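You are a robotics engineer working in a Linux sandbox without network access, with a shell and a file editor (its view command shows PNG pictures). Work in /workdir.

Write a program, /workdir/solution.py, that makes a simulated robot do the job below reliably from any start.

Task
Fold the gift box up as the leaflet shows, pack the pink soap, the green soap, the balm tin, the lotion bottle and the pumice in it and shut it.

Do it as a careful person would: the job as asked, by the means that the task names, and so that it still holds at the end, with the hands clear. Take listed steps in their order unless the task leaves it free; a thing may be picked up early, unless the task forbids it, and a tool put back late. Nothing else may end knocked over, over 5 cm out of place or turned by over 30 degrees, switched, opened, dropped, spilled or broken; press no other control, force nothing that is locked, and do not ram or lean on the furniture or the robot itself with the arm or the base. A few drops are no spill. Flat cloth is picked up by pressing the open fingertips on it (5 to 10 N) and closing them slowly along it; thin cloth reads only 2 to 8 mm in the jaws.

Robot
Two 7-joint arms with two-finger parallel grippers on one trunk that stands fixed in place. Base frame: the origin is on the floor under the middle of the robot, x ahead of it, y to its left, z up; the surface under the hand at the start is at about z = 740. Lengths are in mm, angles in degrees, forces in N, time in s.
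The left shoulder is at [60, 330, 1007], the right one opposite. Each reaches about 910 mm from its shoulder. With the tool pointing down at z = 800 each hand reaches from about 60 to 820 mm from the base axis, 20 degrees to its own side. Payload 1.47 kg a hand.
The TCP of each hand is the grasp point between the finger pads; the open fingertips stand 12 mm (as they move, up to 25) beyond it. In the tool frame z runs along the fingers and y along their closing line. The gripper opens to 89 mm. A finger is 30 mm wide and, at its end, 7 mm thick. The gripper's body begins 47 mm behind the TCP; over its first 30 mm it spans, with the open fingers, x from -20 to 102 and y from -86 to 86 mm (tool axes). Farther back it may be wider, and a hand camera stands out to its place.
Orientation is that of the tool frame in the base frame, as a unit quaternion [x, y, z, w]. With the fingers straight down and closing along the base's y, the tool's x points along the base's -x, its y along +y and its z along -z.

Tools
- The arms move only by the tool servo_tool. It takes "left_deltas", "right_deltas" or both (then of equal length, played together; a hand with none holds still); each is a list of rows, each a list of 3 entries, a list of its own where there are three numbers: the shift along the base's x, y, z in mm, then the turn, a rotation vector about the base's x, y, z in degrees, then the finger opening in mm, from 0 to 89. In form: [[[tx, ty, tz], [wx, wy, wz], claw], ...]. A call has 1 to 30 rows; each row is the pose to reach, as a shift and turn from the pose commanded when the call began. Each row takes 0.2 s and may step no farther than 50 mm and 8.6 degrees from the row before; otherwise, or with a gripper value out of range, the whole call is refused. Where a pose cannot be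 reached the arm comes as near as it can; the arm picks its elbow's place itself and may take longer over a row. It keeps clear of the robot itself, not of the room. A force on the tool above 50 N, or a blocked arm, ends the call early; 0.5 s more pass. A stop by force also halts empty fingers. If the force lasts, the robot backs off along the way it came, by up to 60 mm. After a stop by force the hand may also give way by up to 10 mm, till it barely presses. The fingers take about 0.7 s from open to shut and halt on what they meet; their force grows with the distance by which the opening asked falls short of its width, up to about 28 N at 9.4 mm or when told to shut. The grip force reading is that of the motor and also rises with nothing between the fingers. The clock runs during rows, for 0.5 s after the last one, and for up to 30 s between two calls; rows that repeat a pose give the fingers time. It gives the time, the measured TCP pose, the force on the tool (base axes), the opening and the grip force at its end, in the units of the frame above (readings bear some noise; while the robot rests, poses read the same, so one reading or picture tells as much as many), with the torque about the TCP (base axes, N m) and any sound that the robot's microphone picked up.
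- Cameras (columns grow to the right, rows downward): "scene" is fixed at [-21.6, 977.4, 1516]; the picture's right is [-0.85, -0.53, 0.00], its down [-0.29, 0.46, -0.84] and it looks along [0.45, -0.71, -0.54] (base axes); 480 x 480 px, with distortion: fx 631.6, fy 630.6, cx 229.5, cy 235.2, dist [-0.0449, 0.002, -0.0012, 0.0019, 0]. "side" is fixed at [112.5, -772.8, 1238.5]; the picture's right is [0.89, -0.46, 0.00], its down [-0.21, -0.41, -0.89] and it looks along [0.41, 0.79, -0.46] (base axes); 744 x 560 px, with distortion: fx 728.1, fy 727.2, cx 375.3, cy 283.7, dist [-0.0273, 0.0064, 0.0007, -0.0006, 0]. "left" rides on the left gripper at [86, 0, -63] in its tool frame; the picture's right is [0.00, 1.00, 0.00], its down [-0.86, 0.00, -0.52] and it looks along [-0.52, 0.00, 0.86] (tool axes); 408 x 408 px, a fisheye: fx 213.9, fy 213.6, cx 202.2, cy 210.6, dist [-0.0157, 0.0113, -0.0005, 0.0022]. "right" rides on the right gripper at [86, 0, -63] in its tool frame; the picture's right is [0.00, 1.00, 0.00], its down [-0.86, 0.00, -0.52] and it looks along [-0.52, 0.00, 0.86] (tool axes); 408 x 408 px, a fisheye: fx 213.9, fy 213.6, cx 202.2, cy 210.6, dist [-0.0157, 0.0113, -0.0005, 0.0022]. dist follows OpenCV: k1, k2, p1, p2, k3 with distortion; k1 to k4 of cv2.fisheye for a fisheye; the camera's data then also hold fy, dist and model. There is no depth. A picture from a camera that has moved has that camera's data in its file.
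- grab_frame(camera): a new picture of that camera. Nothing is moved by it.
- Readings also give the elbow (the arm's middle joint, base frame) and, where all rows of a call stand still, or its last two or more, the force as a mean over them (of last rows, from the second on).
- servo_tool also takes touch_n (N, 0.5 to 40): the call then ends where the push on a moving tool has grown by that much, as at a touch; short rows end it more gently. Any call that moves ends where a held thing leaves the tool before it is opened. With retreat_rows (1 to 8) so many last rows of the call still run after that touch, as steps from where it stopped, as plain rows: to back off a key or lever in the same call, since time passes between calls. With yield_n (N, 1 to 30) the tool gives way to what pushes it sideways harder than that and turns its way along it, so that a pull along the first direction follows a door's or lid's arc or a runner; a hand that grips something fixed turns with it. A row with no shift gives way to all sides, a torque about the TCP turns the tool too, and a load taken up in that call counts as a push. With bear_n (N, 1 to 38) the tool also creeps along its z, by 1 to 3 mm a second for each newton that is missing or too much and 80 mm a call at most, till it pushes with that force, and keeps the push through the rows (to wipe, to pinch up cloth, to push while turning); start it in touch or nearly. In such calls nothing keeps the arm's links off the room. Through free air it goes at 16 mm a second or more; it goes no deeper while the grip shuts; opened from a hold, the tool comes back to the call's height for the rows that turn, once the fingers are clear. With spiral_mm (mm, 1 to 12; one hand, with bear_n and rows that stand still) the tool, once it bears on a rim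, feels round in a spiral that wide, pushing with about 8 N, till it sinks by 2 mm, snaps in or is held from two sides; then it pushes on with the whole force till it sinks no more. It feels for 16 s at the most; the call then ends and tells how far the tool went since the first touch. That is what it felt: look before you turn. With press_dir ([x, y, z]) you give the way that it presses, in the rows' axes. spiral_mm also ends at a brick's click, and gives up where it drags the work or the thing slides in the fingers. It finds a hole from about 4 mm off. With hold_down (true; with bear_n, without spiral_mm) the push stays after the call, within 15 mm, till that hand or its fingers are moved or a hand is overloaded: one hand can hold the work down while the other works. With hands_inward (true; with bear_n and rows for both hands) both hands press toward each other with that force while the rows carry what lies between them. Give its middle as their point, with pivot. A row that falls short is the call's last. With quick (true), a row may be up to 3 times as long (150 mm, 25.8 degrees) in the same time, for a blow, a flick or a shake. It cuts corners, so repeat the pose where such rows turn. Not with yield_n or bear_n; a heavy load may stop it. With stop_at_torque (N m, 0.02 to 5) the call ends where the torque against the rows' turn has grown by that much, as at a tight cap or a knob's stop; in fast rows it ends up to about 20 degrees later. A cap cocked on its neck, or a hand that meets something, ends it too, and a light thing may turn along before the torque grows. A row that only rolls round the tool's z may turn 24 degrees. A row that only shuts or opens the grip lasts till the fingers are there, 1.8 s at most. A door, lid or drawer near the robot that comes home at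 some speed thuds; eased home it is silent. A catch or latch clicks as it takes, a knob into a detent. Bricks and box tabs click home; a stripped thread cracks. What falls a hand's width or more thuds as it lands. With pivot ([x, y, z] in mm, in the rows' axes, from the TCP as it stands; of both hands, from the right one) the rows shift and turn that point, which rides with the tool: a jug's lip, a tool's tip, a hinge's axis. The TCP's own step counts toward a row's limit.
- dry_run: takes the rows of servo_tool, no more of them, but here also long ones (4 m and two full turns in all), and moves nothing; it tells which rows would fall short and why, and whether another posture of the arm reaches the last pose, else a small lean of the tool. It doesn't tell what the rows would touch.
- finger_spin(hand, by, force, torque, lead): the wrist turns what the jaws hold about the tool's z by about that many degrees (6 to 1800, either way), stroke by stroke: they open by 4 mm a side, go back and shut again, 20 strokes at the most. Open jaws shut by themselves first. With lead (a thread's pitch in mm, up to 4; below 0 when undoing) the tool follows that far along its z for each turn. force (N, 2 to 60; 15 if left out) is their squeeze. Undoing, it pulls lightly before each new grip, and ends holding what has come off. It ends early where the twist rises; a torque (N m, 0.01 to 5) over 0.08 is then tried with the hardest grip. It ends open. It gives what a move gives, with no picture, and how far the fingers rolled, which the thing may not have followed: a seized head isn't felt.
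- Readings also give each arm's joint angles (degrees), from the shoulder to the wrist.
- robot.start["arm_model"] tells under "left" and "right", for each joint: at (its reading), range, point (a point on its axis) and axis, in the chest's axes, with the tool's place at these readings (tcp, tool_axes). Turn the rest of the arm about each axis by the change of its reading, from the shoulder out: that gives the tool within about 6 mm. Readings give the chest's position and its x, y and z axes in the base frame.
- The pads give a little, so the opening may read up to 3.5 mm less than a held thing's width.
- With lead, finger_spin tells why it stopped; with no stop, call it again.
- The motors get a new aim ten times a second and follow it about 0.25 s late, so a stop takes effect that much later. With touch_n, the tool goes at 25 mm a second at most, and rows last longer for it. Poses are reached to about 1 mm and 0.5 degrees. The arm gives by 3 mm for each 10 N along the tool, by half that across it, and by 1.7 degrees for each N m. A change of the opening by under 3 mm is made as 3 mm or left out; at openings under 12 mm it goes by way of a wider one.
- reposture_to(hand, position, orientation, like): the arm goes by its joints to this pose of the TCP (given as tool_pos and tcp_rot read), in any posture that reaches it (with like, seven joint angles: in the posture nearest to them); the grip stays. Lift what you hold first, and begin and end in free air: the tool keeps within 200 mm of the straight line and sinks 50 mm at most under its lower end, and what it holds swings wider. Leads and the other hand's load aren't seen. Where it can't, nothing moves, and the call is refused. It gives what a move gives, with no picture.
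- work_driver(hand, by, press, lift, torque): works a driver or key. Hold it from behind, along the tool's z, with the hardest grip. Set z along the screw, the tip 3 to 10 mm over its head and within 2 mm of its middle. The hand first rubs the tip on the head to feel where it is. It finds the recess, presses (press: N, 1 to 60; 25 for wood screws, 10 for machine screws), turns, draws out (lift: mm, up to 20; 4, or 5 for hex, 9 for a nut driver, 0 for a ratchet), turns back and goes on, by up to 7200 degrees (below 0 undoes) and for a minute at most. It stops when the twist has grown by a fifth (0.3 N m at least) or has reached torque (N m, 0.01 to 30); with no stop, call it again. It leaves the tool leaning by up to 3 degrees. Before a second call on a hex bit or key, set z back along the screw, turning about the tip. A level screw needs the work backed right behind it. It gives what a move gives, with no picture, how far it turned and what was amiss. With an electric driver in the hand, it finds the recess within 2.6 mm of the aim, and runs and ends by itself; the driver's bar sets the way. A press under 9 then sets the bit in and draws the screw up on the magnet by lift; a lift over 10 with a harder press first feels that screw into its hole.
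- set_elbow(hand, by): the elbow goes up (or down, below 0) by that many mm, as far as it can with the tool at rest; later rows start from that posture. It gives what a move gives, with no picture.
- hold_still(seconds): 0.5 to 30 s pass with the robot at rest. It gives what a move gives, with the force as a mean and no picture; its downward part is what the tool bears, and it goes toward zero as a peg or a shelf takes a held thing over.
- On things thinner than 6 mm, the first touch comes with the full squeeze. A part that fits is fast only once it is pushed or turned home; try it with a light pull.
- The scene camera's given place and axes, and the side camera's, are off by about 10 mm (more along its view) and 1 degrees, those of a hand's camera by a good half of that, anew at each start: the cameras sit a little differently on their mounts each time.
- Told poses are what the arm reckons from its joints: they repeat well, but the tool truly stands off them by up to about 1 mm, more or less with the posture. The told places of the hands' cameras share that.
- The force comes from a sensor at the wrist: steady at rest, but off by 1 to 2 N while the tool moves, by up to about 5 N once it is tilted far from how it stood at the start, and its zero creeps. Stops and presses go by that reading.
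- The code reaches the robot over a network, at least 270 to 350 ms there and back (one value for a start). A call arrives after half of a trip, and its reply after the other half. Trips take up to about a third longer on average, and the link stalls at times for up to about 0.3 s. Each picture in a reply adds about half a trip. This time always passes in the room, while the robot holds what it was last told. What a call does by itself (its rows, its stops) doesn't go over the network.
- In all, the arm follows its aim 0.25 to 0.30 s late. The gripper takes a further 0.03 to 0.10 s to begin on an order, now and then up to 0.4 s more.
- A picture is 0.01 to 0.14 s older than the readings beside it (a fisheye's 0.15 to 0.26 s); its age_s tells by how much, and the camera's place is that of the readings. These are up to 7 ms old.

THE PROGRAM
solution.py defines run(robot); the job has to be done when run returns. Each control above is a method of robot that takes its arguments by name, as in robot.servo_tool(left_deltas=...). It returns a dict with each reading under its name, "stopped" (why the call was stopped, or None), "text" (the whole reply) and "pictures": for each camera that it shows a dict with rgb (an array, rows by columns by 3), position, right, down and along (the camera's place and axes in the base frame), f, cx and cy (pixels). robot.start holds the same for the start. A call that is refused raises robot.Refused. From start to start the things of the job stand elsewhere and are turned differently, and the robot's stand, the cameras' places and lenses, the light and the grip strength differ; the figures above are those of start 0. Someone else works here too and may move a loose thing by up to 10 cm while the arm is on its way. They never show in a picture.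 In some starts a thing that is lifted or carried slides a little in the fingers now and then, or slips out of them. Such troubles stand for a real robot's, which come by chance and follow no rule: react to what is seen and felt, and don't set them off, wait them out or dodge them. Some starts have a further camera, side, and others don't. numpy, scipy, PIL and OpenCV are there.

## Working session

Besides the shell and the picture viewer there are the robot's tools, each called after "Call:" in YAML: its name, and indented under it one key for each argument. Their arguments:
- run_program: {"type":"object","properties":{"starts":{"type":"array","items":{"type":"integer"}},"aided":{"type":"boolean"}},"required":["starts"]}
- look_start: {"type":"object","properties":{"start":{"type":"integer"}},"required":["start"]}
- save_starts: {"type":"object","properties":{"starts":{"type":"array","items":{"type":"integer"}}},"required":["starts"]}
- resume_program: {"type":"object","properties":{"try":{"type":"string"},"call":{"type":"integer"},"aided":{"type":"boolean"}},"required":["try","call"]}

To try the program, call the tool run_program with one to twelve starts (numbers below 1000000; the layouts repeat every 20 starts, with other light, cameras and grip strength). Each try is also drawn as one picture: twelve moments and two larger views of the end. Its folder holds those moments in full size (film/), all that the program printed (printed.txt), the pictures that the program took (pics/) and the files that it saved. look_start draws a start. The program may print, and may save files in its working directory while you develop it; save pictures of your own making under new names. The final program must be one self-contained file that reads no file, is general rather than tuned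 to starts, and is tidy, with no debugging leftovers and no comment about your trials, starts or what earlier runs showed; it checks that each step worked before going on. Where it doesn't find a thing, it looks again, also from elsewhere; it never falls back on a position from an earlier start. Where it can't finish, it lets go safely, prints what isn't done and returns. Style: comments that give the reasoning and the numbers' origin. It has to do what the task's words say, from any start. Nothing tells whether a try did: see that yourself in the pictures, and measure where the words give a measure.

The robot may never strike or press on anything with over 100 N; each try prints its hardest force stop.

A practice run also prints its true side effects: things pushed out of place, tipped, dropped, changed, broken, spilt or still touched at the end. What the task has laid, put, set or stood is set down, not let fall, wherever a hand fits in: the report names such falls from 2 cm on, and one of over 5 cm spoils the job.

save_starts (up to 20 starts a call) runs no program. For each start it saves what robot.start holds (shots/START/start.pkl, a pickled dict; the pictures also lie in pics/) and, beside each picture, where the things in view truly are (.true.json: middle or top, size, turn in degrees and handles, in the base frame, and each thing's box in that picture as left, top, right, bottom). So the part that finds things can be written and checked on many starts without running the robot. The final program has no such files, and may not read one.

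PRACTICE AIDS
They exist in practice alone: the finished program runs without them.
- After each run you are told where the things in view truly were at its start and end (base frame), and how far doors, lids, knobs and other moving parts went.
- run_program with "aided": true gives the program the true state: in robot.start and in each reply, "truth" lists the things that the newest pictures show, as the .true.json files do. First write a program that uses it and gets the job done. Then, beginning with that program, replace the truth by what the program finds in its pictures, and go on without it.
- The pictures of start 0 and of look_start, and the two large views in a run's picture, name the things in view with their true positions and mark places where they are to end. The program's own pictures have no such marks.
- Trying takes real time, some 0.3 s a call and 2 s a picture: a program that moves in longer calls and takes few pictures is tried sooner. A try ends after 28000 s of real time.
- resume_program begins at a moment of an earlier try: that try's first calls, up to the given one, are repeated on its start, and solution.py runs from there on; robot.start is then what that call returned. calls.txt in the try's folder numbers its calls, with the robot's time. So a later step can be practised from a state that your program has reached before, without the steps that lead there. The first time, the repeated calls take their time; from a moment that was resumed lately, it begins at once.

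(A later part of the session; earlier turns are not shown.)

View /workdir/m.png

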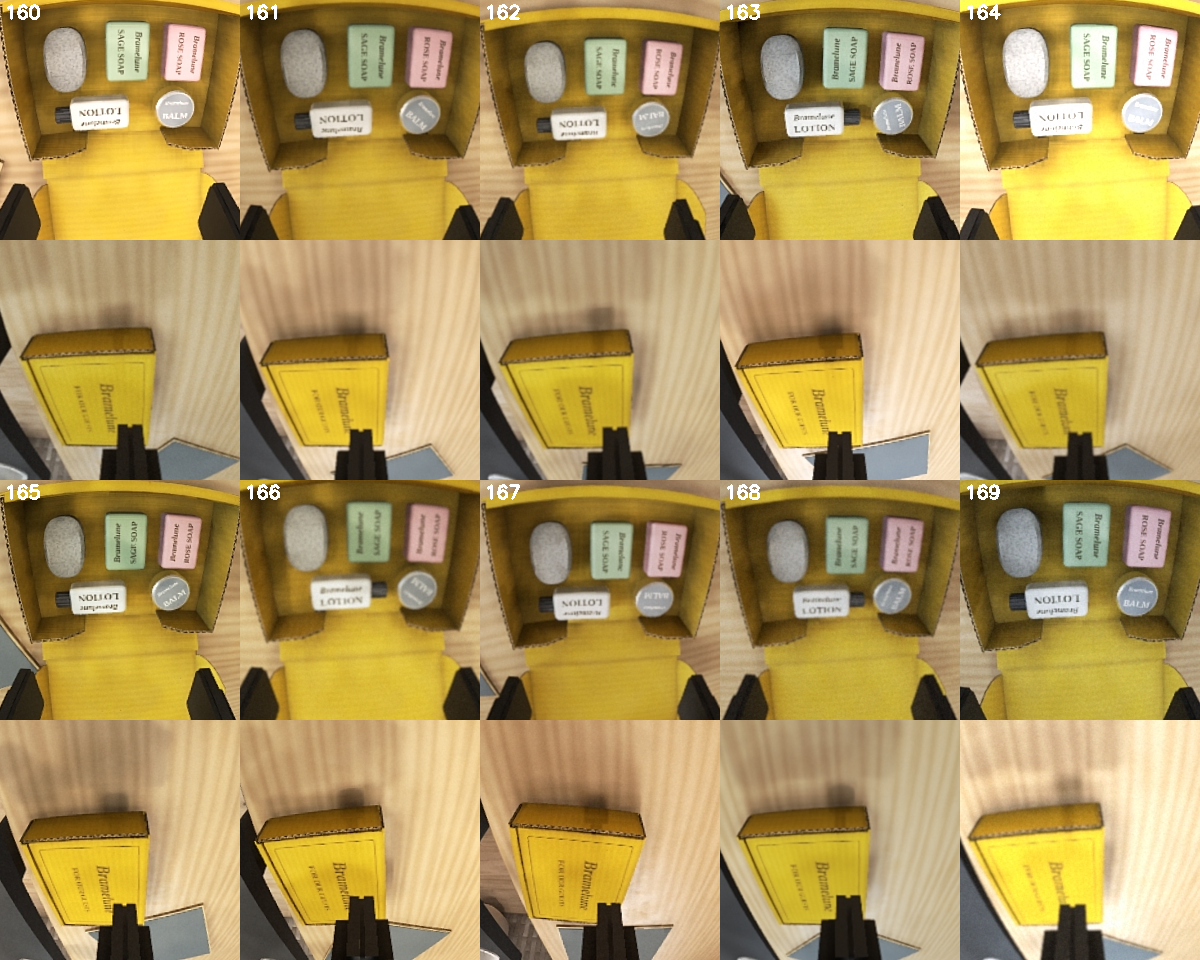

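```bash
cd /workdir; sed -n 1,430p solution.py
```

```text
"""Fold the gift box as the leaflet shows, pack the five things in it and shut it.

One hand holds the blank down while a shut fingertip of the other lifts a
panel by its cut edge and folds it past upright, since card springs back by
about half.  The hand cameras calibrate themselves on the flat blank and then
follow the box by fitting a hinged model of it to its yellow outline, which
also tells how far each fold has stayed.

Lengths are in mm, angles in degrees, forces in N.  Box frame: origin on the
table under the middle of the floor, X toward the right side, Y toward the lid.
"""
import contextlib
import math
from collections import namedtuple
from functools import lru_cache

import cv2
import numpy as np
from scipy.optimize import least_squares
from scipy.spatial.transform import Rotation

TABLE = 740.0                      # height of the table, from the task
UP = np.array([0.0, 0.0, 1.0])
HANDS = ("left", "right")
OTHER = {"left": "right", "right": "left"}
SIGN = {"left": -1, "right": 1}    # sign of X on that side of the box


class Upset(Exception):
    """A move went otherwise than planned: the hands must come up and look before anything is tried again."""


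class Failed(Exception):
    """The job cannot be finished."""


# ---------------------------------------------------------------- geometry

def sind(a):
    return math.sin(math.radians(a))


def cosd(a):
    return math.cos(math.radians(a))


def wrap(a):
    return (a + 180) % 360 - 180


def heading(a):
    """Level unit vector at azimuth a."""
    return np.array([cosd(a), sind(a), 0.0])


def unit(v):
    return v / np.linalg.norm(v)


def azimuth(v):
    return math.degrees(math.atan2(v[1], v[0]))


def turn(vector):
    return Rotation.from_rotvec(np.asarray(vector, float), degrees=True).as_matrix()


def turn_vector(matrix):
    return Rotation.from_matrix(matrix).as_rotvec(degrees=True)


def tool_axes(camera, lean=0.0, toward=0.0):
    """Fingers down, the camera on the side of azimuth `camera`, the body leaning toward an azimuth."""
    return turn(heading(toward + 90) * lean) @ turn(UP * camera) @ np.diag([1.0, -1.0, -1.0])


def split_axes(axes):
    """The reverse of tool_axes: the camera's azimuth, and the lean as a rotation vector."""
    body = -axes[:, 2]
    axis = np.cross(UP, body)
    size = np.linalg.norm(axis)
    lean = axis / size * math.degrees(math.atan2(size, body[2])) if size > 1e-9 else np.zeros(3)
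    return azimuth((turn(-lean) @ axes)[:, 0]), lean


def both_ways(half):
    """An outline that is symmetric in X, from its right half."""
    return half + [(-x, y) for x, y in reversed(half)]


# The blank as measured in rectified pictures.  Each panel has its parent, a point of its crease,
# the azimuth in which it points away from that crease, and its outline, all lying flat.
CARD = 2.6
SIDE_X, WALL_Y, EAR_Y, WING_X = 96.5, 74.1, 70.6, 92.0
TOP_Y, INNER_Y, LID_Y, FLAP_Y = -121.8, -129.2, 122.1, 260.2
SIDE_LENGTH, INNER_EDGE, FLAP_LENGTH, WING_LENGTH = 48.0, -176.0, 39.5, 40.0
PANELS = {
    "floor": (None, (0, 0), 0, both_ways([(SIDE_X, -WALL_Y), (SIDE_X, WALL_Y)])),
    "front wall": ("floor", (0, -WALL_Y), -90, both_ways([(96.5, TOP_Y), (96.5, -WALL_Y)])),
    "wall top": ("front wall", (0, TOP_Y), -90, both_ways([(94, INNER_Y), (94, TOP_Y)])),
    "inner wall": ("wall top", (0, INNER_Y), -90, both_ways(
        [(35, INNER_EDGE), (37, -179), (70, -179), (72, INNER_EDGE), (91.2, INNER_EDGE), (93.8, INNER_Y)])),
    "back wall": ("floor", (0, WALL_Y), 90, both_ways([(96.5, WALL_Y), (96.5, LID_Y)])),
    "lid": ("back wall", (0, LID_Y), 90, both_ways([(WING_X, LID_Y), (WING_X, FLAP_Y)])),
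    "flap": ("lid", (0, FLAP_Y), 90, both_ways([(87.3, FLAP_Y), (75.6, FLAP_Y + FLAP_LENGTH)])),
}
for _side, _s in SIGN.items():
    for _name, _parent, (_x, _y), _out, _outline in (
            ("side", "floor", (SIDE_X, 0), 90 - 90 * _s,
             [(SIDE_X, -EAR_Y), (144.5, -EAR_Y), (144.5, EAR_Y), (SIDE_X, EAR_Y)]),
            ("front ear", _side + " side", (120, -EAR_Y), -90,
             [(99, -EAR_Y), (99, -131.5), (133, -131.5), (142.7, -112), (142.7, -EAR_Y)]),
            ("back ear", _side + " side", (120, EAR_Y), 90,
             [(99, EAR_Y), (99, 125.6), (133, 125.6), (142.7, 106), (142.7, EAR_Y)]),
            ("wing", "lid", (WING_X, 190), 90 - 90 * _s,
             [(WING_X, 127.3), (111, 136.5), (123.5, 154), (132, 174), (132, 238), (WING_X, 253.7)])):
        PANELS[f"{_side} {_name}"] = (_parent, (_s * _x, _y), _out, [(_s * x, y) for x, y in _outline])


def rim_samples(spacing=5.0):
    """Points along all panel rims in the card's middle plane: panel number, place, outward direction."""
    rows = []
    for number, (_, _, _, outline) in enumerate(PANELS.values()):
        corners = np.array(outline, float)
        sense = np.sign(cv2.contourArea(corners.astype(np.float32), True))
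        for a, b in zip(corners, np.roll(corners, -1, axis=0)):
            length = np.linalg.norm(b - a)
            out = sense * np.array([b[1] - a[1], a[0] - b[0]]) / length
            count = max(1, round(length / spacing))
            rows += [[number, *(a + (b - a) * i / count), CARD / 2, *out, 0, i > 0] for i in range(count)]
    rows = np.array(rows)
    return rows[:, 0].astype(int), rows[:, 1:4], rows[:, 4:7], rows[:, 7] > 0


RIM_PANEL, RIM_POINT, RIM_OUT, RIM_STRAIGHT = rim_samples()


@lru_cache(maxsize=64)
def panel_frames(angles):
    """For each panel, the rotation and the shift in the box frame that take it from flat to folded."""
    frames = {None: (np.eye(3), np.zeros(3))}
    for (name, (parent, crease, out, _)), angle in zip(PANELS.items(), angles):
        axes, shift = frames[parent]
        folded = axes @ turn(heading(out - 90) * angle)
        frames[name] = (folded, shift + (axes - folded) @ [*crease, CARD / 2])
    return np.array([frames[name][0] for name in PANELS]), np.array([frames[name][1] for name in PANELS])


class Box:
    """Where the box lies on the table, and the angle of each of its creases."""

    def __init__(self, x, y, yaw, folds=None):
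        self.centre, self.yaw = np.array([x, y, TABLE]), yaw
        self.X, self.Y = heading(yaw), heading(yaw + 90)
        self.basis = np.array([self.X, self.Y, UP]).T
        self.folds = {**dict.fromkeys(PANELS, 0.0), **(folds or {})}

    def at(self, x, y, z=0.0):
        return self.centre + self.basis @ [x, y, z]

    def local(self, point):
        return (point - self.centre) @ self.basis

    def toward(self, angle):
        return heading(self.yaw + angle)

    def moved(self, x, y, yaw):
        return Box(x, y, yaw, self.folds)

    def folded(self, folds):
        return Box(*self.centre[:2], self.yaw, {**self.folds, **folds})

    def frames(self):
        axes, shift = panel_frames(tuple(self.folds.values()))
        return self.basis @ axes, self.centre + shift @ self.basis.T

    def place(self, panel=RIM_PANEL, flat=RIM_POINT):
        """Where points of the flat blank are now; by default all the rim samples."""
        axes, shift = self.frames()
        return np.einsum("nij,nj->ni", axes[panel], flat) + shift[panel]


# ---------------------------------------------------------------- seeing the box

LENS_CIRCLE = 232      # px; the fisheye's picture is black from about 240 px off its middle
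BODY_ROW = 335         # px; from here down the gripper's own body fills the picture


def sample(image, uv):
    uv = uv.astype(np.float32)
    flat = uv.reshape(-1, uv.shape[-2], 2)
    found = cv2.remap(image, flat[..., 0], flat[..., 1], cv2.INTER_LINEAR)
    return found.reshape(uv.shape[:-1] + image.shape[2:])


def woody(tones):
    """Wood or card.  All else on the table is at least 0.11 less yellow than wood, or far greener."""
    return tones[..., 1] + 0.7 * np.minimum(tones[..., 0], 0) > -0.14


class View:
    """A picture from a hand's camera."""

    def __init__(self, hand, picture, mount):
        self.hand = hand
        self.rgb = np.asarray(picture["rgb"], np.float32)
        self.told = (np.array(picture["position"], float), Rotation.from_matrix(
            np.array([picture[k] for k in ("right", "down", "along")], float).T).as_matrix())
        self.focal = np.array([picture["f"], picture["fy"]])
        self.middle = np.array([picture["cx"], picture["cy"]])
        self.lens = picture["dist"]
        self.mount_at(mount)
        # Green minus blue, over the brightness, is blind to shadows: about 0.27 on the card, 0.1 on wood.
        bright = self.rgb.sum(axis=2)
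        self.yellow = (self.rgb[..., 1] - self.rgb[..., 2]) / (bright + 20)
        rows, columns = np.indices(bright.shape)
        self.inside = (np.hypot(columns - self.middle[0], rows - self.middle[1]) < LENS_CIRCLE) & (rows < BODY_ROW)
        # Black things (the fingers, above all) hide what is behind them and tint the pixels next to them.
        black = (bright < 150) & (cv2.blur(self.yellow, (3, 3)) < 0.18)
        black = cv2.morphologyEx(black.astype(np.uint8), cv2.MORPH_OPEN, np.ones((3, 3)))
        self.clear = (self.inside & (cv2.dilate(black, np.ones((5, 5))) == 0)).astype(np.float32)

    def mount_at(self, mount):
        """mount: the camera's shift and turn against its told pose, and by how many px edges bleed."""
        position, axes = self.told
        self.position, self.axes, self.bleed = position + axes @ mount[:3], axes @ turn(mount[3:6]), mount[6]

    def project(self, points):
        seen = (points - self.position) @ self.axes
        radius = np.hypot(seen[..., 0], seen[..., 1]) + 1e-9
        angle = np.arctan2(radius, seen[..., 2])
        angle = angle * np.polyval([*self.lens[3::-1], 1], angle ** 2)
        return seen[..., :2] * (angle / radius)[..., None] * self.focal + self.middle

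    def silhouette(self, box, scale=2):
        uv = self.project(box.place())
        mask = np.zeros((scale * self.rgb.shape[0], scale * self.rgb.shape[1]), np.uint8)
        for number in range(len(PANELS)):
            corners = np.round((scale * (uv[RIM_PANEL == number] + 0.5) - 0.5) * 16).astype(np.int32)
            cv2.fillPoly(mask, [corners], 255, shift=4)
        return cv2.resize(mask, self.rgb.shape[1::-1], interpolation=cv2.INTER_AREA).astype(np.float32) / 255

    def card_level(self):
        """The yellowness half way between the table's and the card's, which the colour cast shifts."""
        values = cv2.blur(self.yellow, (3, 3))[self.clear > 0]
        level = 0.19
        for _ in range(3):
            card, wood = values[values > level], values[(values <= level) & (values > 0.04)]
            if min(len(card), len(wood)) > 300:
                level = (np.median(card) + np.median(wood)) / 2
        return level

    def tones(self):
        """Redness, yellowness and brightness as logarithms against the table's wood: free of cast and exposure."""
        red, green, blue = np.log(cv2.blur(self.rgb, (3, 3)) + 5).transpose(2, 0, 1)
        tones = np.dstack([red - green, green - blue, green])
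        wood = (self.clear > 0) & (self.yellow > 0.055) & (self.yellow < self.card_level())
        return tones - np.median(tones[wood], axis=0) if wood.sum() > 300 else tones - np.float32([0.15, 0.28, 5.16])


class Plan:
    """A square grid of points on a level plane; rows run along x, columns along y."""

    def __init__(self, centre, reach, step, height=0.0):
        self.step = step
        span = np.arange(-round(reach / step), round(reach / step) + 1) * step
        x, y = np.meshgrid(centre[0] + span, centre[1] + span, indexing="ij")
        self.points = np.stack([x, y, np.full_like(x, TABLE + height)], axis=-1)

    def of(self, view, image):
        return sample(image, view.project(self.points))


def search_box(view, box, reach, yaw_range):
    """The pose near `box` at which its silhouette covers the most card and the least table."""
    step, size = 5.0, 340.0       # the blank reaches 320 mm from the middle of its floor
    card = np.where(cv2.blur(view.yellow, (3, 3)) > view.card_level(), 1, -1).astype(np.float32) * view.clear
    seen = Plan(box.centre, size + reach, step).of(view, card)
    # A view from straight above the box's middle would lose the parallax of the raised panels.
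    shape = Plan(box.centre, size, step).of(view, view.silhouette(box))
    if max(abs(angle) for angle in box.folds.values()) < 5:
        shape = np.zeros_like(shape)
        cells = (box.place()[:, 1::-1] - box.centre[1::-1] + size) / step
        for number in range(len(PANELS)):
            cv2.fillPoly(shape, [np.round(cells[RIM_PANEL == number] * 16).astype(np.int32)], 1, shift=4)
    best = (-np.inf, box)
    for angle in np.arange(-yaw_range, yaw_range + 1, 3.0):
        spin = cv2.getRotationMatrix2D((size / step, size / step), angle, 1)
        score = cv2.matchTemplate(seen, cv2.warpAffine(shape, spin, shape.shape), cv2.TM_CCORR)
        row, column = np.unravel_index(score.argmax(), score.shape)
        if score.max() > best[0]:
            shift = (np.array([row, column]) - (len(score) - 1) / 2) * step
            best = (score.max(), box.moved(*(box.centre[:2] + shift), wrap(box.yaw + angle)))
    return best[1]


def find_edges(view, box, width):
    """Pair the rim samples that lie on the box's silhouette with the card's edge within `width` px.

    Returns their panels, their places on the flat blank, the edge points and the outward normals in the
    picture; and at how many samples an edge should have shown.
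    """
    axes, _ = box.frames()
    axes = axes[RIM_PANEL]
    points = box.place()
    uv = view.project(points)
    along = view.project(points + np.einsum("nij,nj->ni", axes, np.cross(UP, RIM_OUT))) - uv
    normal = along[:, ::-1] * [1, -1] / (np.linalg.norm(along, axis=1)[:, None] + 1e-9)
    outward = view.project(points + np.einsum("nij,nj->ni", axes, RIM_OUT)) - uv
    normal *= np.where((normal * outward).sum(axis=1) < 0, -1, 1)[:, None]
    # Of the card's two faces, the one whose rim sticks out farther makes the silhouette.
    face = view.project(points + axes[:, :, 2] * CARD / 2) - uv
    side = np.where((normal * face).sum(axis=1) < 0, -1, 1)[:, None]
    flat, uv = RIM_POINT + side * UP * CARD / 2, uv + side * face

    offsets = np.arange(-width - 3, width + 3.01, 0.5)
    line = uv[:, None] + offsets[:, None] * normal[:, None]
    drawn = sample(view.silhouette(box), line)
    due = (RIM_STRAIGHT & (drawn[:, (offsets > 1.4) & (offsets < 5)].max(axis=1) < 0.3)
           & (drawn[:, (offsets < -2) & (offsets > -5)].min(axis=1) > 0.7)
           & (sample(view.clear, line)[:, abs(offsets) < 5].min(axis=1) > 0.99))
    profile = sample(view.yellow, line)
    # Means over 1.5 to 3 px to either side of each candidate place, clear of the lens's blur.
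    windows = np.lib.stride_tricks.sliding_window_view(profile, 13, axis=1)
    inner, outer = windows[..., :4].mean(axis=2), windows[..., -4:].mean(axis=2)
    drop = windows[..., :6].mean(axis=2) - windows[..., 7:].mean(axis=2)
    level = view.card_level()
    drop = np.where((inner > level) & (outer < level), drop - 0.002 * abs(offsets[6:-6]), 0)
    rows, best = np.arange(len(uv)), drop.argmax(axis=1)
    inner, outer = inner[rows, best], outer[rows, best]
    share = (windows[rows, best, 3:10] - outer[:, None]) / np.maximum(inner - outer, 1e-3)[:, None]
    offset = offsets[6:-6][best] + 0.5 * (np.clip(share, 0, 1).sum(axis=1) - 3.5)
    found = due & (drop[rows, best] > 0.06)
    return (RIM_PANEL[found], flat[found], (uv + offset[:, None] * normal)[found], normal[found]), due.sum()


def edge_errors(view, box, edges):
    panel, flat, uv, normal = edges
    return ((view.project(box.place(panel, flat)) - uv) * normal).sum(axis=1) + view.bleed


def fit_box(views, box, loose=None, mount=None, widths=(9, 5, 3, 3)):
    """Fit the box's pose to the outline in the views.

    `loose` names creases to fit as well, each with how far it may be from its angle in `box`.  With
    `mount`, the views are of one camera, whose mount is fitted too and changed in place.
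    """
    loose = loose or {}
    count = 3 + len(loose)
    values = np.array([*box.centre[:2], box.yaw, *(box.folds[name] for name in loose)])
    spread = np.array([100, 100, 30, *loose.values()], float)
    prior = values.copy()
    if mount is not None:       # the task gives about 6 mm and 0.6 degrees for all three axes together
        values, prior = np.append(values, mount), np.append(prior, np.zeros(7))
        spread = np.append(spread, [4, 4, 4, 0.33, 0.33, 0.33, 0.5])

    def apply(values):
        if mount is not None:
            mount[:] = values[count:]
            for view in views:
                view.mount_at(mount)
        return box.moved(*values[:3]).folded(dict(zip(loose, values[3:count])))

    def errors(values, pairs, scale):
        trial = apply(values)
        off = np.concatenate([edge_errors(view, trial, edges) for view, edges in zip(views, pairs)])
        # Cauchy's loss, as some edges belong to something else.  All edges of a view share the arm's
        # error of pose, so each counts far less than its own sharpness would allow.
        off = 0.2 * np.sign(off) * scale * np.sqrt(np.log1p((off / scale) ** 2))
        return np.concatenate([off, (values - prior) / spread])

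    for width in widths:
        pairs = [find_edges(view, apply(values), width)[0] for view in views]
        values = least_squares(errors, values, args=(pairs, width / 4), x_scale=spread, max_nfev=8).x
    return apply(values)


def agreement(views, box):
    """How many rim samples lie on the card's edge, and how many of them are in view."""
    hits = due = 0
    for view in views:
        edges, expected = find_edges(view, box, 4)
        hits += (abs(edge_errors(view, box, edges)) < 2.5).sum()      # px; from near, a bare cut edge is that wide
        due += expected
    return hits, due


def likeliest(views, box, outcomes):
    """Of the ways in which the box may be folded, the one that covers the most card and the least table."""
    cards = []
    for view in views:
        card = cv2.blur(view.yellow, (3, 3)) > view.card_level()
        cards.append(np.where(card, 1, -1) * view.clear * (card | woody(view.tones())))

    def score(folds):
        # A panel that stands within the others' silhouette tells nothing: then it is taken to be as expected.
        doubt = 1.5 * sum(abs(angle - box.folds[name]) for name, angle in folds.items())
        return sum((view.silhouette(box.folded(folds)) * card).sum() for view, card in zip(views, cards)) - doubt

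    return box.folded(max(outcomes, key=score))


# ---------------------------------------------------------------- seeing the table and the things

def disc(cells):
    return cv2.getStructuringElement(cv2.MORPH_ELLIPSE, (cells, cells))


class Room:
    """What is around the box: the table's front edge, the low board with the things, the tall leaflet."""

    def __init__(self, views, box):
        self.plan = plan = Plan((480, 100), 620, 3.0)
        x, y = plan.points[:, 0, 0], plan.points[0, :, 1]
        seen = wood = white = 0
        steps = []
        for view in views:
            tones, clear = plan.of(view, view.tones()), plan.of(view, view.clear) > 0.99
            seen = seen + clear
            wood = wood + (clear & woody(tones))
            white = white + (clear & ~woody(tones) & (tones[..., 2] > -0.1))
            # The robot stands square to the table, so its edge is a step of colour all along one row.  The
            # floor may be wood too; steps are therefore weighed against those that the grain makes.
            step = np.roll(tones, 1, axis=0) - np.roll(tones, -1, axis=0)
            grain = step[clear & woody(tones) & (tones[..., 1] < 0.15) & (x > box.centre[0] - 60)[:, None]]
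            grain = grain[np.linalg.norm(grain, axis=1) < 0.2]
            if len(grain) > 500:
                step = np.linalg.norm(step @ np.linalg.cholesky(np.linalg.inv(np.cov(grain.T))), axis=2)
                usable = (plan.of(view, view.inside.astype(np.float32)) > 0.99) & (abs(y - box.centre[1]) < 350)
                usable &= (usable.sum(axis=1) > 100)[:, None]
```

```bash
cd /workdir; sed -n 431,860p solution.py
```

```text
                steps.append(np.ma.median(np.ma.masked_array(step, ~usable), axis=1))
        steps = np.ma.median(np.ma.array(steps), axis=0).filled(np.inf)
        grain = np.percentile(steps[(x > box.centre[0] - 60) & (x < box.centre[0] + 200)], 90)
        self.edge = x[(x < box.centre[0] - 60) & (steps > 1.7 * grain)].max(initial=150)

        free = ((2 * wood >= seen) & (seen > 0)).astype(np.uint8)
        free[x < self.edge + 10] = 1                      # the blank may hang over the edge
        free = cv2.morphologyEx(free, cv2.MORPH_CLOSE, disc(3))
        free = cv2.morphologyEx(free, cv2.MORPH_OPEN, disc(9))
        sheet = cv2.morphologyEx((2 * white > seen).astype(np.uint8), cv2.MORPH_CLOSE, disc(5))
        sheet[x < box.centre[0] + 150] = 0
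        _, labels, stats, _ = cv2.connectedComponentsWithStats(sheet)
        large = stats[labels, cv2.CC_STAT_AREA] * plan.step ** 2 > 6000     # more than any of the things
        tall = np.maximum.accumulate(sheet * large, axis=0).astype(np.uint8)
        self.low, self.tall = self.distances(free * (1 - tall)), self.distances(1 - tall)

    def distances(self, free):
        """How far each cell is from what is not free; below 0 inside of that."""
        inner, outer = (cv2.distanceTransform(mask, cv2.DIST_L2, 5) for mask in (1 - free, free))
        return np.minimum(outer - inner, 200) * self.plan.step

    def look_up(self, field, points):
        cells = np.round((points[..., :2] - self.plan.points[0, 0, :2]) / self.plan.step).astype(int)
        cells = np.clip(cells, 0, len(field) - 1)
        return field[cells[..., 0], cells[..., 1]]

    def clearance(self, points):
        """From the things on their board, which reach 30 mm up, and the leaflet, which leans back by 28 degrees."""
        height = points[..., 2] - TABLE
        low = np.hypot(np.maximum(self.look_up(self.low, points), 0), np.maximum(height - 30, 0))
        return np.minimum(low, self.look_up(self.tall, points) * cosd(28) + height * sind(28))


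# Each thing's top as it shows in rectified pictures: length, width, the power of the superellipse that it is, and,
# as in View.tones, its redness, its yellowness and its brightness in full light.  Of the lotion it is the white
# body, without the dark cap.
LOOKS = {"pink soap": (56, 38, 10, 0.04, -0.26, 0.2), "green soap": (56, 38, 10, -0.25, -0.09, 0.25),
         "balm tin": (44, 44, 2, -0.17, -0.28, 0.2), "lotion bottle": (59, 32, 10, -0.13, -0.23, 0.4),
         "pumice": (60, 37, 2.8, -0.13, -0.24, 0.12)}
THING_HEIGHT, BOARD_HEIGHT = 20.0, 9.0
SURE = 0.7          # things in plain view score over 0.75; the board's corners and the leaflet's drawings under 0.6
Thing = namedtuple("Thing", "name score place yaw on_edge")


def match_outline(slopes, look, cells, yaws):
    """For each middle (row + column * 1j) and yaw, the share of a thing's outline that lies on inward slopes."""
    length, width, power = look[:3]
    ray = np.exp(2j * np.pi * np.arange(40) / 40)
    size = (abs(ray.real) ** power + abs(ray.imag) ** power) ** (1 / power)
    points = (length * ray.real + 1j * width * ray.imag) / (2 * size)
    inward = 1j * (np.roll(points, -1) - np.roll(points, 1))
    turns = np.exp(1j * np.radians(yaws))[:, None]
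    places = cells[:, None, None] + turns * points
    found = sample(slopes, np.stack([places.imag, places.real], axis=-1))
    weights = turns * inward / abs(inward).sum()
    return (found[..., 0] * weights.real + found[..., 1] * weights.imag).sum(axis=2)


def find_things(view, centre, reach, base=BOARD_HEIGHT, on_edge=None):
    """The likeliest place of each thing within `reach` of `centre`, if it lies `base` above the table.

    The thing named `on_edge` is taken to stand on its long edge, as it may after a fall.
    """
    looks, top, patch = dict(LOOKS), THING_HEIGHT, 24
    if on_edge:
        length, top, _, *colour = LOOKS[on_edge]
        looks[on_edge], patch = (length, THING_HEIGHT, 10, *colour), 12
    plan = Plan(centre, reach + 40, 1.0, base + top - 1)
    tones = plan.of(view, view.tones())
    # The tops are brighter than the bluish board, and warmer, which still shows in the hand's shadow.  Wood and
    # card are given the board's value, so that a thing which lies on them stands out as well.
    hidden = plan.of(view, view.inside.astype(np.float32)) < 0.5
    bright = np.maximum(tones[..., 2], -0.8) + 3 * np.clip(tones[..., 0] + tones[..., 1] + 0.44, 0, 0.15)
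    # Card is so yellow that it tints the rim of a thing which lies on it; there the limit is half way between the two.
    near_card = cv2.dilate(tones[..., 1], disc(9)) > 0.4
    bright[np.where(near_card, tones[..., 1] > 0.15, woody(tones)) | hidden] = -0.6
    slopes = np.dstack(np.gradient(cv2.GaussianBlur(bright, None, 1.3)))
    slopes /= np.hypot(np.linalg.norm(slopes, axis=2), 0.05)[..., None]      # faint edges count nearly in full
    slopes[cv2.dilate(hidden.astype(np.uint8), disc(9)) > 0] = 0
    raised = cv2.blur(bright, (patch, patch)) - cv2.blur(bright, (70, 70))
    colours = cv2.blur(tones[..., :2], (patch, patch))
    colours[..., 0] = np.clip(colours[..., 0], -0.28, 0.06)      # in a shadow, the soaps' colours deepen
    light = cv2.blur(cv2.dilate(tones[..., 2], disc(5)), (patch, patch))      # without the lettering
    rows, columns = 3 * np.argwhere(np.linalg.norm(plan.points[::3, ::3, :2] - centre[:2], axis=2) < reach).T
    matches = []
    for name, look in looks.items():
        # The light shifts a thing's colour by up to 0.07; a shadow may darken it, but nothing makes it brighter.
        tinge = 4 * np.maximum(np.linalg.norm(colours[rows, columns] - look[3:5], axis=1) - 0.07, 0)
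        tinge += 0.7 * np.maximum(light[rows, columns] - look[5], 0)
        tried = np.argsort(tinge - raised[rows, columns])[:min(1000, (tinge < 0.4).sum())]
        if not len(tried):
            continue
        cells, yaws = rows[tried] + 1j * columns[tried], np.arange(0, 180, 9)
        scores = match_outline(slopes, look, cells, yaws) - tinge[tried, None]
        for _ in range(3):
            i, j = np.unravel_index(scores.argmax(), scores.shape)
            near = cells[i] + (np.arange(-3, 4)[:, None] + 1j * np.arange(-3, 4)).ravel() * 0.7
            turns = yaws[j] + np.arange(-8, 9, 1.6)
            fine = match_outline(slopes, look, near, turns) - tinge[tried[i]]
            k, m = np.unravel_index(fine.argmax(), fine.shape)
            place = plan.points[0, 0] + [near[k].real, near[k].imag, 0]
            matches.append(Thing(name, fine.max(), place, turns[m], name == on_edge))
            scores[abs(cells - cells[i]) < 10] = -1
    found = {}
    for thing in sorted(matches, key=lambda thing: -thing.score):
        if thing.score > SURE and all(thing.name != other.name and np.linalg.norm(thing.place - other.place) > 22
                                      for other in found.values()):
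            found[thing.name] = thing
    return found


# ---------------------------------------------------------------- moving the arms

SHOULDER = {"left": np.array([60.0, 330.0, 1007.0]), "right": np.array([60.0, -330.0, 1007.0])}
# From the arm model: the two long links, and how far the wrist joint sits behind and beside the TCP.
UPPER_ARM, FOREARM, WRIST_BEHIND, WRIST_BESIDE = 297.7, 351.2, 247.0, 76.0
HALF_FINGER = 15.0
# Balls (x, y, z in the tool frame, and radius) that cover the gripper's body and its camera.
BODY_BALLS = [(0, s * y, z, r) for s in (-1, 1) for y, z, r in ((32, -72, 30), (26, -110, 36), (15, -145, 42))] + [
    (0, 0, -180, 42), (0, 0, -215, 42), (-45, 0, -115, 28), (94, 0, -77, 27), (60, 0, -100, 10)]

Pose = namedtuple("Pose", "tcp axes width")


def tip_length(width):
    """How far the fingertips stand beyond the TCP; they swing on an arc as they open."""
    return np.interp(width, [0, 30, 45, 60, 75, 89], [23.6, 24.3, 23.8, 22.4, 19.3, 14.4])


def tip_pose(tip, axes, width=0.0):
    return Pose(tip - axes[:, 2] * tip_length(width), axes, width)


def shifted(pose, by):
    return pose._replace(tcp=pose.tcp + by)


def lifted(pose, height):
    """The pose with its fingertips at least `height` above the table."""
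    return shifted(pose, UP * max(0.0, TABLE + height - pose.tcp[2] - pose.axes[2, 2] * tip_length(pose.width)))


class Arm:
    """How an arm stands at a pose, with its elbow where it was read, or else up and swung outward by `swing`."""

    def __init__(self, hand, pose, elbow=None, swing=0):
        shoulder, along = SHOULDER[hand], pose.axes[:, 2]
        wrist = neck = pose.tcp - WRIST_BEHIND * along
        for _ in range(2):
            span = np.linalg.norm(wrist - shoulder)
            out = (wrist - shoulder) / span
            bend = np.clip((UPPER_ARM ** 2 + span ** 2 - FOREARM ** 2) / (2 * UPPER_ARM * span), -1, 1)
            up, aside = unit(UP - out * out[2]), unit(np.array([out[1], -out[0], 0])) * SIGN[hand]
            self.elbow = elbow if elbow is not None else shoulder + UPPER_ARM * (
                out * bend + (up * cosd(swing) + aside * sind(swing)) * math.sqrt(1 - bend ** 2))
            ahead = unit(neck - self.elbow - along * ((neck - self.elbow) @ along))
            wrist = neck - WRIST_BESIDE * ahead
        span = np.linalg.norm(wrist - shoulder)
        # Reach to spare, short of a straight elbow and of one folded so far that the wrist meets the shoulder.
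        self.spare = min(UPPER_ARM + FOREARM - 12 - span, span - 148)
        # The last joint is at zero when the camera points away from the elbow.
        self.roll = math.degrees(math.atan2(ahead @ pose.axes[:, 1], ahead @ pose.axes[:, 0]))
        self.azimuth = azimuth(wrist - shoulder)

        half = pose.width / 2
        gripper = np.array([(0, s * y, z, r) for s in (-1, 1) for y, z, r in (
            (half + 3, 12, 16), (half + 5, -15, 17), (32 + 0.76 * half, -45, 20))] + BODY_BALLS, float)
        gripper[:, :3] = pose.tcp + gripper[:, :3] @ pose.axes.T
        across = np.cross(along, ahead)
        self.balls = np.vstack([gripper, [[*(wrist + k * across), 52] for k in (-45, 0, 45)],
                                [[*(end + (self.elbow - end) * k / 5), 58]
                                 for end in (wrist, shoulder) for k in range(1, 6)]])
        # The other shoulder's housing stands 100 mm off its axis, on a side that changes with that arm's posture.
        x, y, z = (self.balls[:, :3] - SHOULDER[OTHER[hand]]).T
        self.spare = min(self.spare, (np.hypot(np.maximum(np.hypot(x, y) - 100, 0), z) - 62 - self.balls[:, 3]).min())

    def gap(self, other):
        apart = np.linalg.norm(self.balls[:, None, :3] - other.balls[:, :3], axis=2)
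        return (apart - self.balls[:, None, 3] - other.balls[:, 3]).min()

    def distance(self, points):
        return (np.linalg.norm(self.balls[:, None, :3] - points, axis=2) - self.balls[:, 3:]).min()

    def clearance(self, room):
        return (room.clearance(self.balls[:, :3]) - self.balls[:, 3]).min()


def joint_angles(model, hand, pose, arm):
    """The angles at which the robot's own model of the arm stands as `arm` does."""
    chest, side = SHOULDER[hand] * UP, -SIGN[hand]

    def errors(angles):
        axes, shift, joints = np.eye(3), chest, []
        for point, axis, change in zip(np.array(model["point"]), np.array(model["axis"]), angles - model["at"]):
            joints.append(axes @ point + shift)
            axes = axes @ turn(unit(axis) * change)
            shift = joints[-1] - axes @ point
        askew = turn_vector(axes @ np.array(model["tool_axes"]).T @ pose.axes.T)
        return np.concatenate([axes @ model["tcp"] + shift - pose.tcp, 5 * askew, 0.1 * (joints[3] - arm.elbow)])

    guess = [-side * arm.azimuth, 20, 0, 90, 0, 70, np.clip(side * arm.roll, -170, 170)]
    return least_squares(errors, guess, bounds=np.array(model["range"]).T, max_nfev=40).x


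class Rig:
    """The two arms: keeps the pose that each was last told, and cuts ways into rows."""

    def __init__(self, robot):
        self.robot, self.reading = robot, robot.start
        self.aim = {hand: self.measured(hand, min(89.0, robot.start[hand + "_width"])) for hand in HANDS}
        self.room = self.holder = None
        self.heard = ""

    def read(self, hand, name):
        return np.array(self.reading[f"{hand}_{name}"], float)

    def measured(self, hand, width):
        return Pose(self.read(hand, "tool_pos"), Rotation.from_quat(self.read(hand, "tcp_rot")).as_matrix(), width)

    def take_over(self, hand):
        """After a stop, a press or a shortfall, rows count from the measured pose."""
        self.aim[hand] = self.measured(hand, self.aim[hand].width)

    def tip(self, hand):
        pose = self.measured(hand, self.aim[hand].width)
        return pose.tcp + pose.axes[:, 2] * tip_length(pose.width)

    def force(self, hand):
        return self.read(hand, "contact_force")

    def holds(self, hand):
        """Whether something keeps the jaws wider than they were told."""
        return self.read(hand, "width") > self.aim[hand].width + 1.2

    def arm(self, hand):
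        return Arm(hand, self.aim[hand], self.read(hand, "elbow"))

    def rows(self, hand, way, step=40, angle=8):
        """Poses through `way`, turning the camera round the side on which the last joint stays in range."""
        rows, start = [], self.aim[hand]
        roll = -SIGN[hand] * self.read(hand, "joint angles")[6]
        for goal in way:
            (camera, lean), (goal_camera, goal_lean) = split_axes(start.axes), split_axes(goal.axes)
            spin = wrap(goal_camera - camera)
            roll += spin - wrap(Arm(hand, goal).azimuth - Arm(hand, start).azimuth)
            if abs(roll) > 180 and abs(spin) > 20:
                spin, roll = spin - math.copysign(360, roll), wrap(roll)
            count = math.ceil(max(1, np.linalg.norm(goal.tcp - start.tcp) / step,
                                  math.hypot(spin, 1.1 * np.linalg.norm(goal_lean - lean)) / angle))
            rows += [Pose(start.tcp + (goal.tcp - start.tcp) * share,
                          turn(lean + (goal_lean - lean) * share) @ tool_axes(camera + spin * share), goal.width)
                     for share in np.arange(1, count + 1) / count]
            start = goal
        return rows

    def play(self, ways, step=40, angle=8, **options):
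        """Move one hand or both through their ways.  Returns whether a touch ended the move."""
        rows = {hand: self.rows(hand, way, step, angle) for hand, way in ways.items()}
        length = max(map(len, rows.values()))
        rows = {hand: poses + poses[-1:] * (length - len(poses)) for hand, poses in rows.items()}
        size = 20                                    # so many rows never add up to a half turn
        for first in range(0, length, size):
            self.reading = self.robot.servo_tool(**options, **{
                hand + "_deltas": [[(pose.tcp - self.aim[hand].tcp).tolist(),
                                    turn_vector(pose.axes @ self.aim[hand].axes.T).tolist(), float(pose.width)]
                                   for pose in poses[first:first + size]] for hand, poses in rows.items()})
            text, stopped = self.reading["text"], self.reading["stopped"]
            self.heard += " ".join(line for line in text.splitlines() if line.startswith("heard"))
            short = "out of reach" in text
            for hand, poses in rows.items():
                self.aim[hand] = poses[first:first + size][-1]
                if stopped or short or "bear_n" in options:
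                    self.take_over(hand)
            # A jolt may overload the holding hand instead, which then presses no more.
            if stopped and "touch_n" in options and f"({self.holder} hand)" not in stopped:
                return True
            if stopped or short:
                raise Upset(stopped or "a pose was out of reach")
        return False

    def go(self, hand, *way, **options):
        return self.play({hand: way}, **options)

    def shift(self, hand, by, **options):
        return self.go(hand, shifted(self.aim[hand], by), **options)

    def grip(self, hand, width):
        self.go(hand, self.aim[hand]._replace(width=width))

    def bear(self, hand, force, direction, rows=8, **options):
        self.go(hand, *[self.aim[hand]] * rows, bear_n=force, press_dir=direction.tolist(), **options)

    def wait(self, seconds):
        self.reading = self.robot.hold_still(seconds=seconds)

    def rise(self, hand, height):
        """Straight up.  A holding finger eases off first, or the arm's spring would drag the box by 5 mm."""
        self.take_over(hand)
        if self.holder == hand:
            self.holder = None
            self.bear(hand, 2, -UP, yield_n=1)
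        self.go(hand, shifted(self.aim[hand], UP * 8), lifted(shifted(self.aim[hand], UP * 8), height))
        self.take_over(hand)

    def spare_along(self, hand, way):
        """The least room, in mm, that the arm has on this way: from the other arm, the things and its limits."""
        other, spare = self.arm(OTHER[hand]), []
        for pose in self.rows(hand, way):
            arm = Arm(hand, pose)
            spare += [arm.gap(other), arm.spare + 20] + ([arm.clearance(self.room) + 15] if self.room else [])
        return min(spare)

    def parking(self, hand):
        """Out on the hand's own side, where the other arm never comes."""
        return tip_pose(np.array([380, -SIGN[hand] * 520, TABLE + 230]), tool_axes(-SIGN[hand] * 90))

    def travel(self, hand, goal, height):
        """Up, across with the fingertips at `height` or above, and down to `goal`; round the other arm."""
        first, last = lifted(self.aim[hand], height), lifted(goal, height)
        aside = lifted(self.parking(hand), height)._replace(width=first.width)
        detours = [[], [first._replace(axes=last.axes)], [last._replace(axes=first.axes)],
                   [aside._replace(axes=first.axes), aside._replace(axes=last.axes)]]
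        best = (-np.inf, None)
        for detour in detours:
            way = [first, *detour, last] + self.descent(last, goal)
            best = max(best, (self.spare_along(hand, way), way), key=lambda pair: pair[0])
            if best[0] > 15:
                break
            if self.holder is None and self.make_way(OTHER[hand], height):
                return self.travel(hand, goal, height)
        if best[0] < -5:
            raise Upset(f"there is no clear way for the {hand} hand")
        self.go(hand, *best[1])

    @staticmethod
    def descent(start, goal):
        """The last rows are short, so that the arm does not swing past the goal."""
        return [shifted(goal, UP * above) for above in (42, 20, 7, 0) if goal.tcp[2] + above < start.tcp[2] - 1]

    def approach(self, hand, goal):
        """Across at the present height and down to a goal that is near."""
        above = shifted(goal, UP * max(0, self.aim[hand].tcp[2] - goal.tcp[2]))
        self.go(hand, above, *self.descent(above, goal))

    def make_way(self, hand, height):
        """Take a free hand out to its parking place without turning it.  Returns whether it had to move."""
        pose, place = self.aim[hand], self.parking(hand).tcp
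        if np.linalg.norm(pose.tcp[:2] - place[:2]) < 30:
            return False
        camera = split_axes(pose.axes)[0]
        roll = -SIGN[hand] * self.read(hand, "joint angles")[6]
        swing = wrap(azimuth(place - SHOULDER[hand]) - Arm(hand, pose).azimuth)
        camera += np.clip(roll - swing, -150, 150) - (roll - swing)
        self.go(hand, lifted(pose, height), lifted(Pose(place, tool_axes(camera), pose.width), height))
        return True

    def jump(self, hand, goal, swing=0):
        """Go by the joints, through free air, into the posture that Arm reckons with."""
        like = joint_angles(self.robot.start["arm_model"][hand], hand, goal, Arm(hand, goal, swing=swing))
        try:
            self.reading = self.robot.reposture_to(hand=hand, position=goal.tcp.tolist(), like=like.tolist(),
                                                   orientation=Rotation.from_matrix(goal.axes).as_quat().tolist())
            self.take_over(hand)
        except self.robot.Refused:
            self.go(hand, goal._replace(width=self.aim[hand].width))

    def wandered(self, hand, swing=0):
        """The arm picks its elbow's place itself; this is how far that is from the one that Arm reckons with."""
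        return np.linalg.norm(self.read(hand, "elbow") - Arm(hand, self.aim[hand], swing=swing).elbow)

    def straighten(self, hand):
        if self.wandered(hand) > 150:                # on so long a way the tool swings wide
            self.make_way(hand, 230)
        if self.wandered(hand) > 60:
            self.jump(hand, self.aim[hand])

    def elbow_out(self, hand):
        """Swing the elbow away from the other arm, as far as the last joint's travel allows."""
        swing = max((swing for swing in (15, 30) if abs(Arm(hand, self.aim[hand], swing=swing).roll) < 155), default=0)
        if self.wandered(hand, swing) > 40:
            self.jump(hand, self.aim[hand], swing)

    def come_up(self, height):
        """Raise both hands, the holding one last.  One that the other arm hems in waits for it, or edges away."""
        waiting = sorted(HANDS, key=lambda hand: hand == self.holder)
        for attempt in range(8):
            hand = waiting.pop(0)
            try:
                if attempt > 2:
                    steps = [shifted(self.aim[hand], 25 * heading(angle) + 5 * UP) for angle in range(0, 360, 45)]
                    self.go(hand, max(steps, key=lambda pose: self.spare_along(hand, [pose])))
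                self.rise(hand, height)
            except Upset:
                waiting.append(hand)
            if not waiting:
                return
        raise Failed("the hands cannot come up")


# ---------------------------------------------------------------- the steps

HOVER = 115.0       # fingertips this high pass over the walls, and their camera takes in the whole box


class Stance(namedtuple("Stance", "hand x y z camera lean toward width", defaults=(0, 0, 0))):
    """A hand's pose in the box frame: its fingertips' place, its axes as in tool_axes, and its opening."""

    def at(self, box):
        axes = tool_axes(box.yaw + self.camera, self.lean, box.yaw + self.toward)
        return tip_pose(box.at(self.x, self.y, self.z), axes, self.width)


class Step:
    """One fold, or another piece of the job.

    stances:  the poses that it needs room for; the hand looks from above the first
    folds:    the angles at which it leaves its creases
    outcomes: the states, good and bad, that the pictures afterwards have to tell apart
    least:    the angle from which on the crease of the step's name counts as folded
    """

    def __init__(self, name, hand, stances, folds, least):
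        self.name, self.hand, self.stances, self.folds, self.least = name, hand, stances, folds, least
        self.outcomes = [{name: angle} for angle in range(0, 121, 8)]
        self.made = False

    def done(self, box):
        return self.made and box.folds[self.name] >= self.least
```

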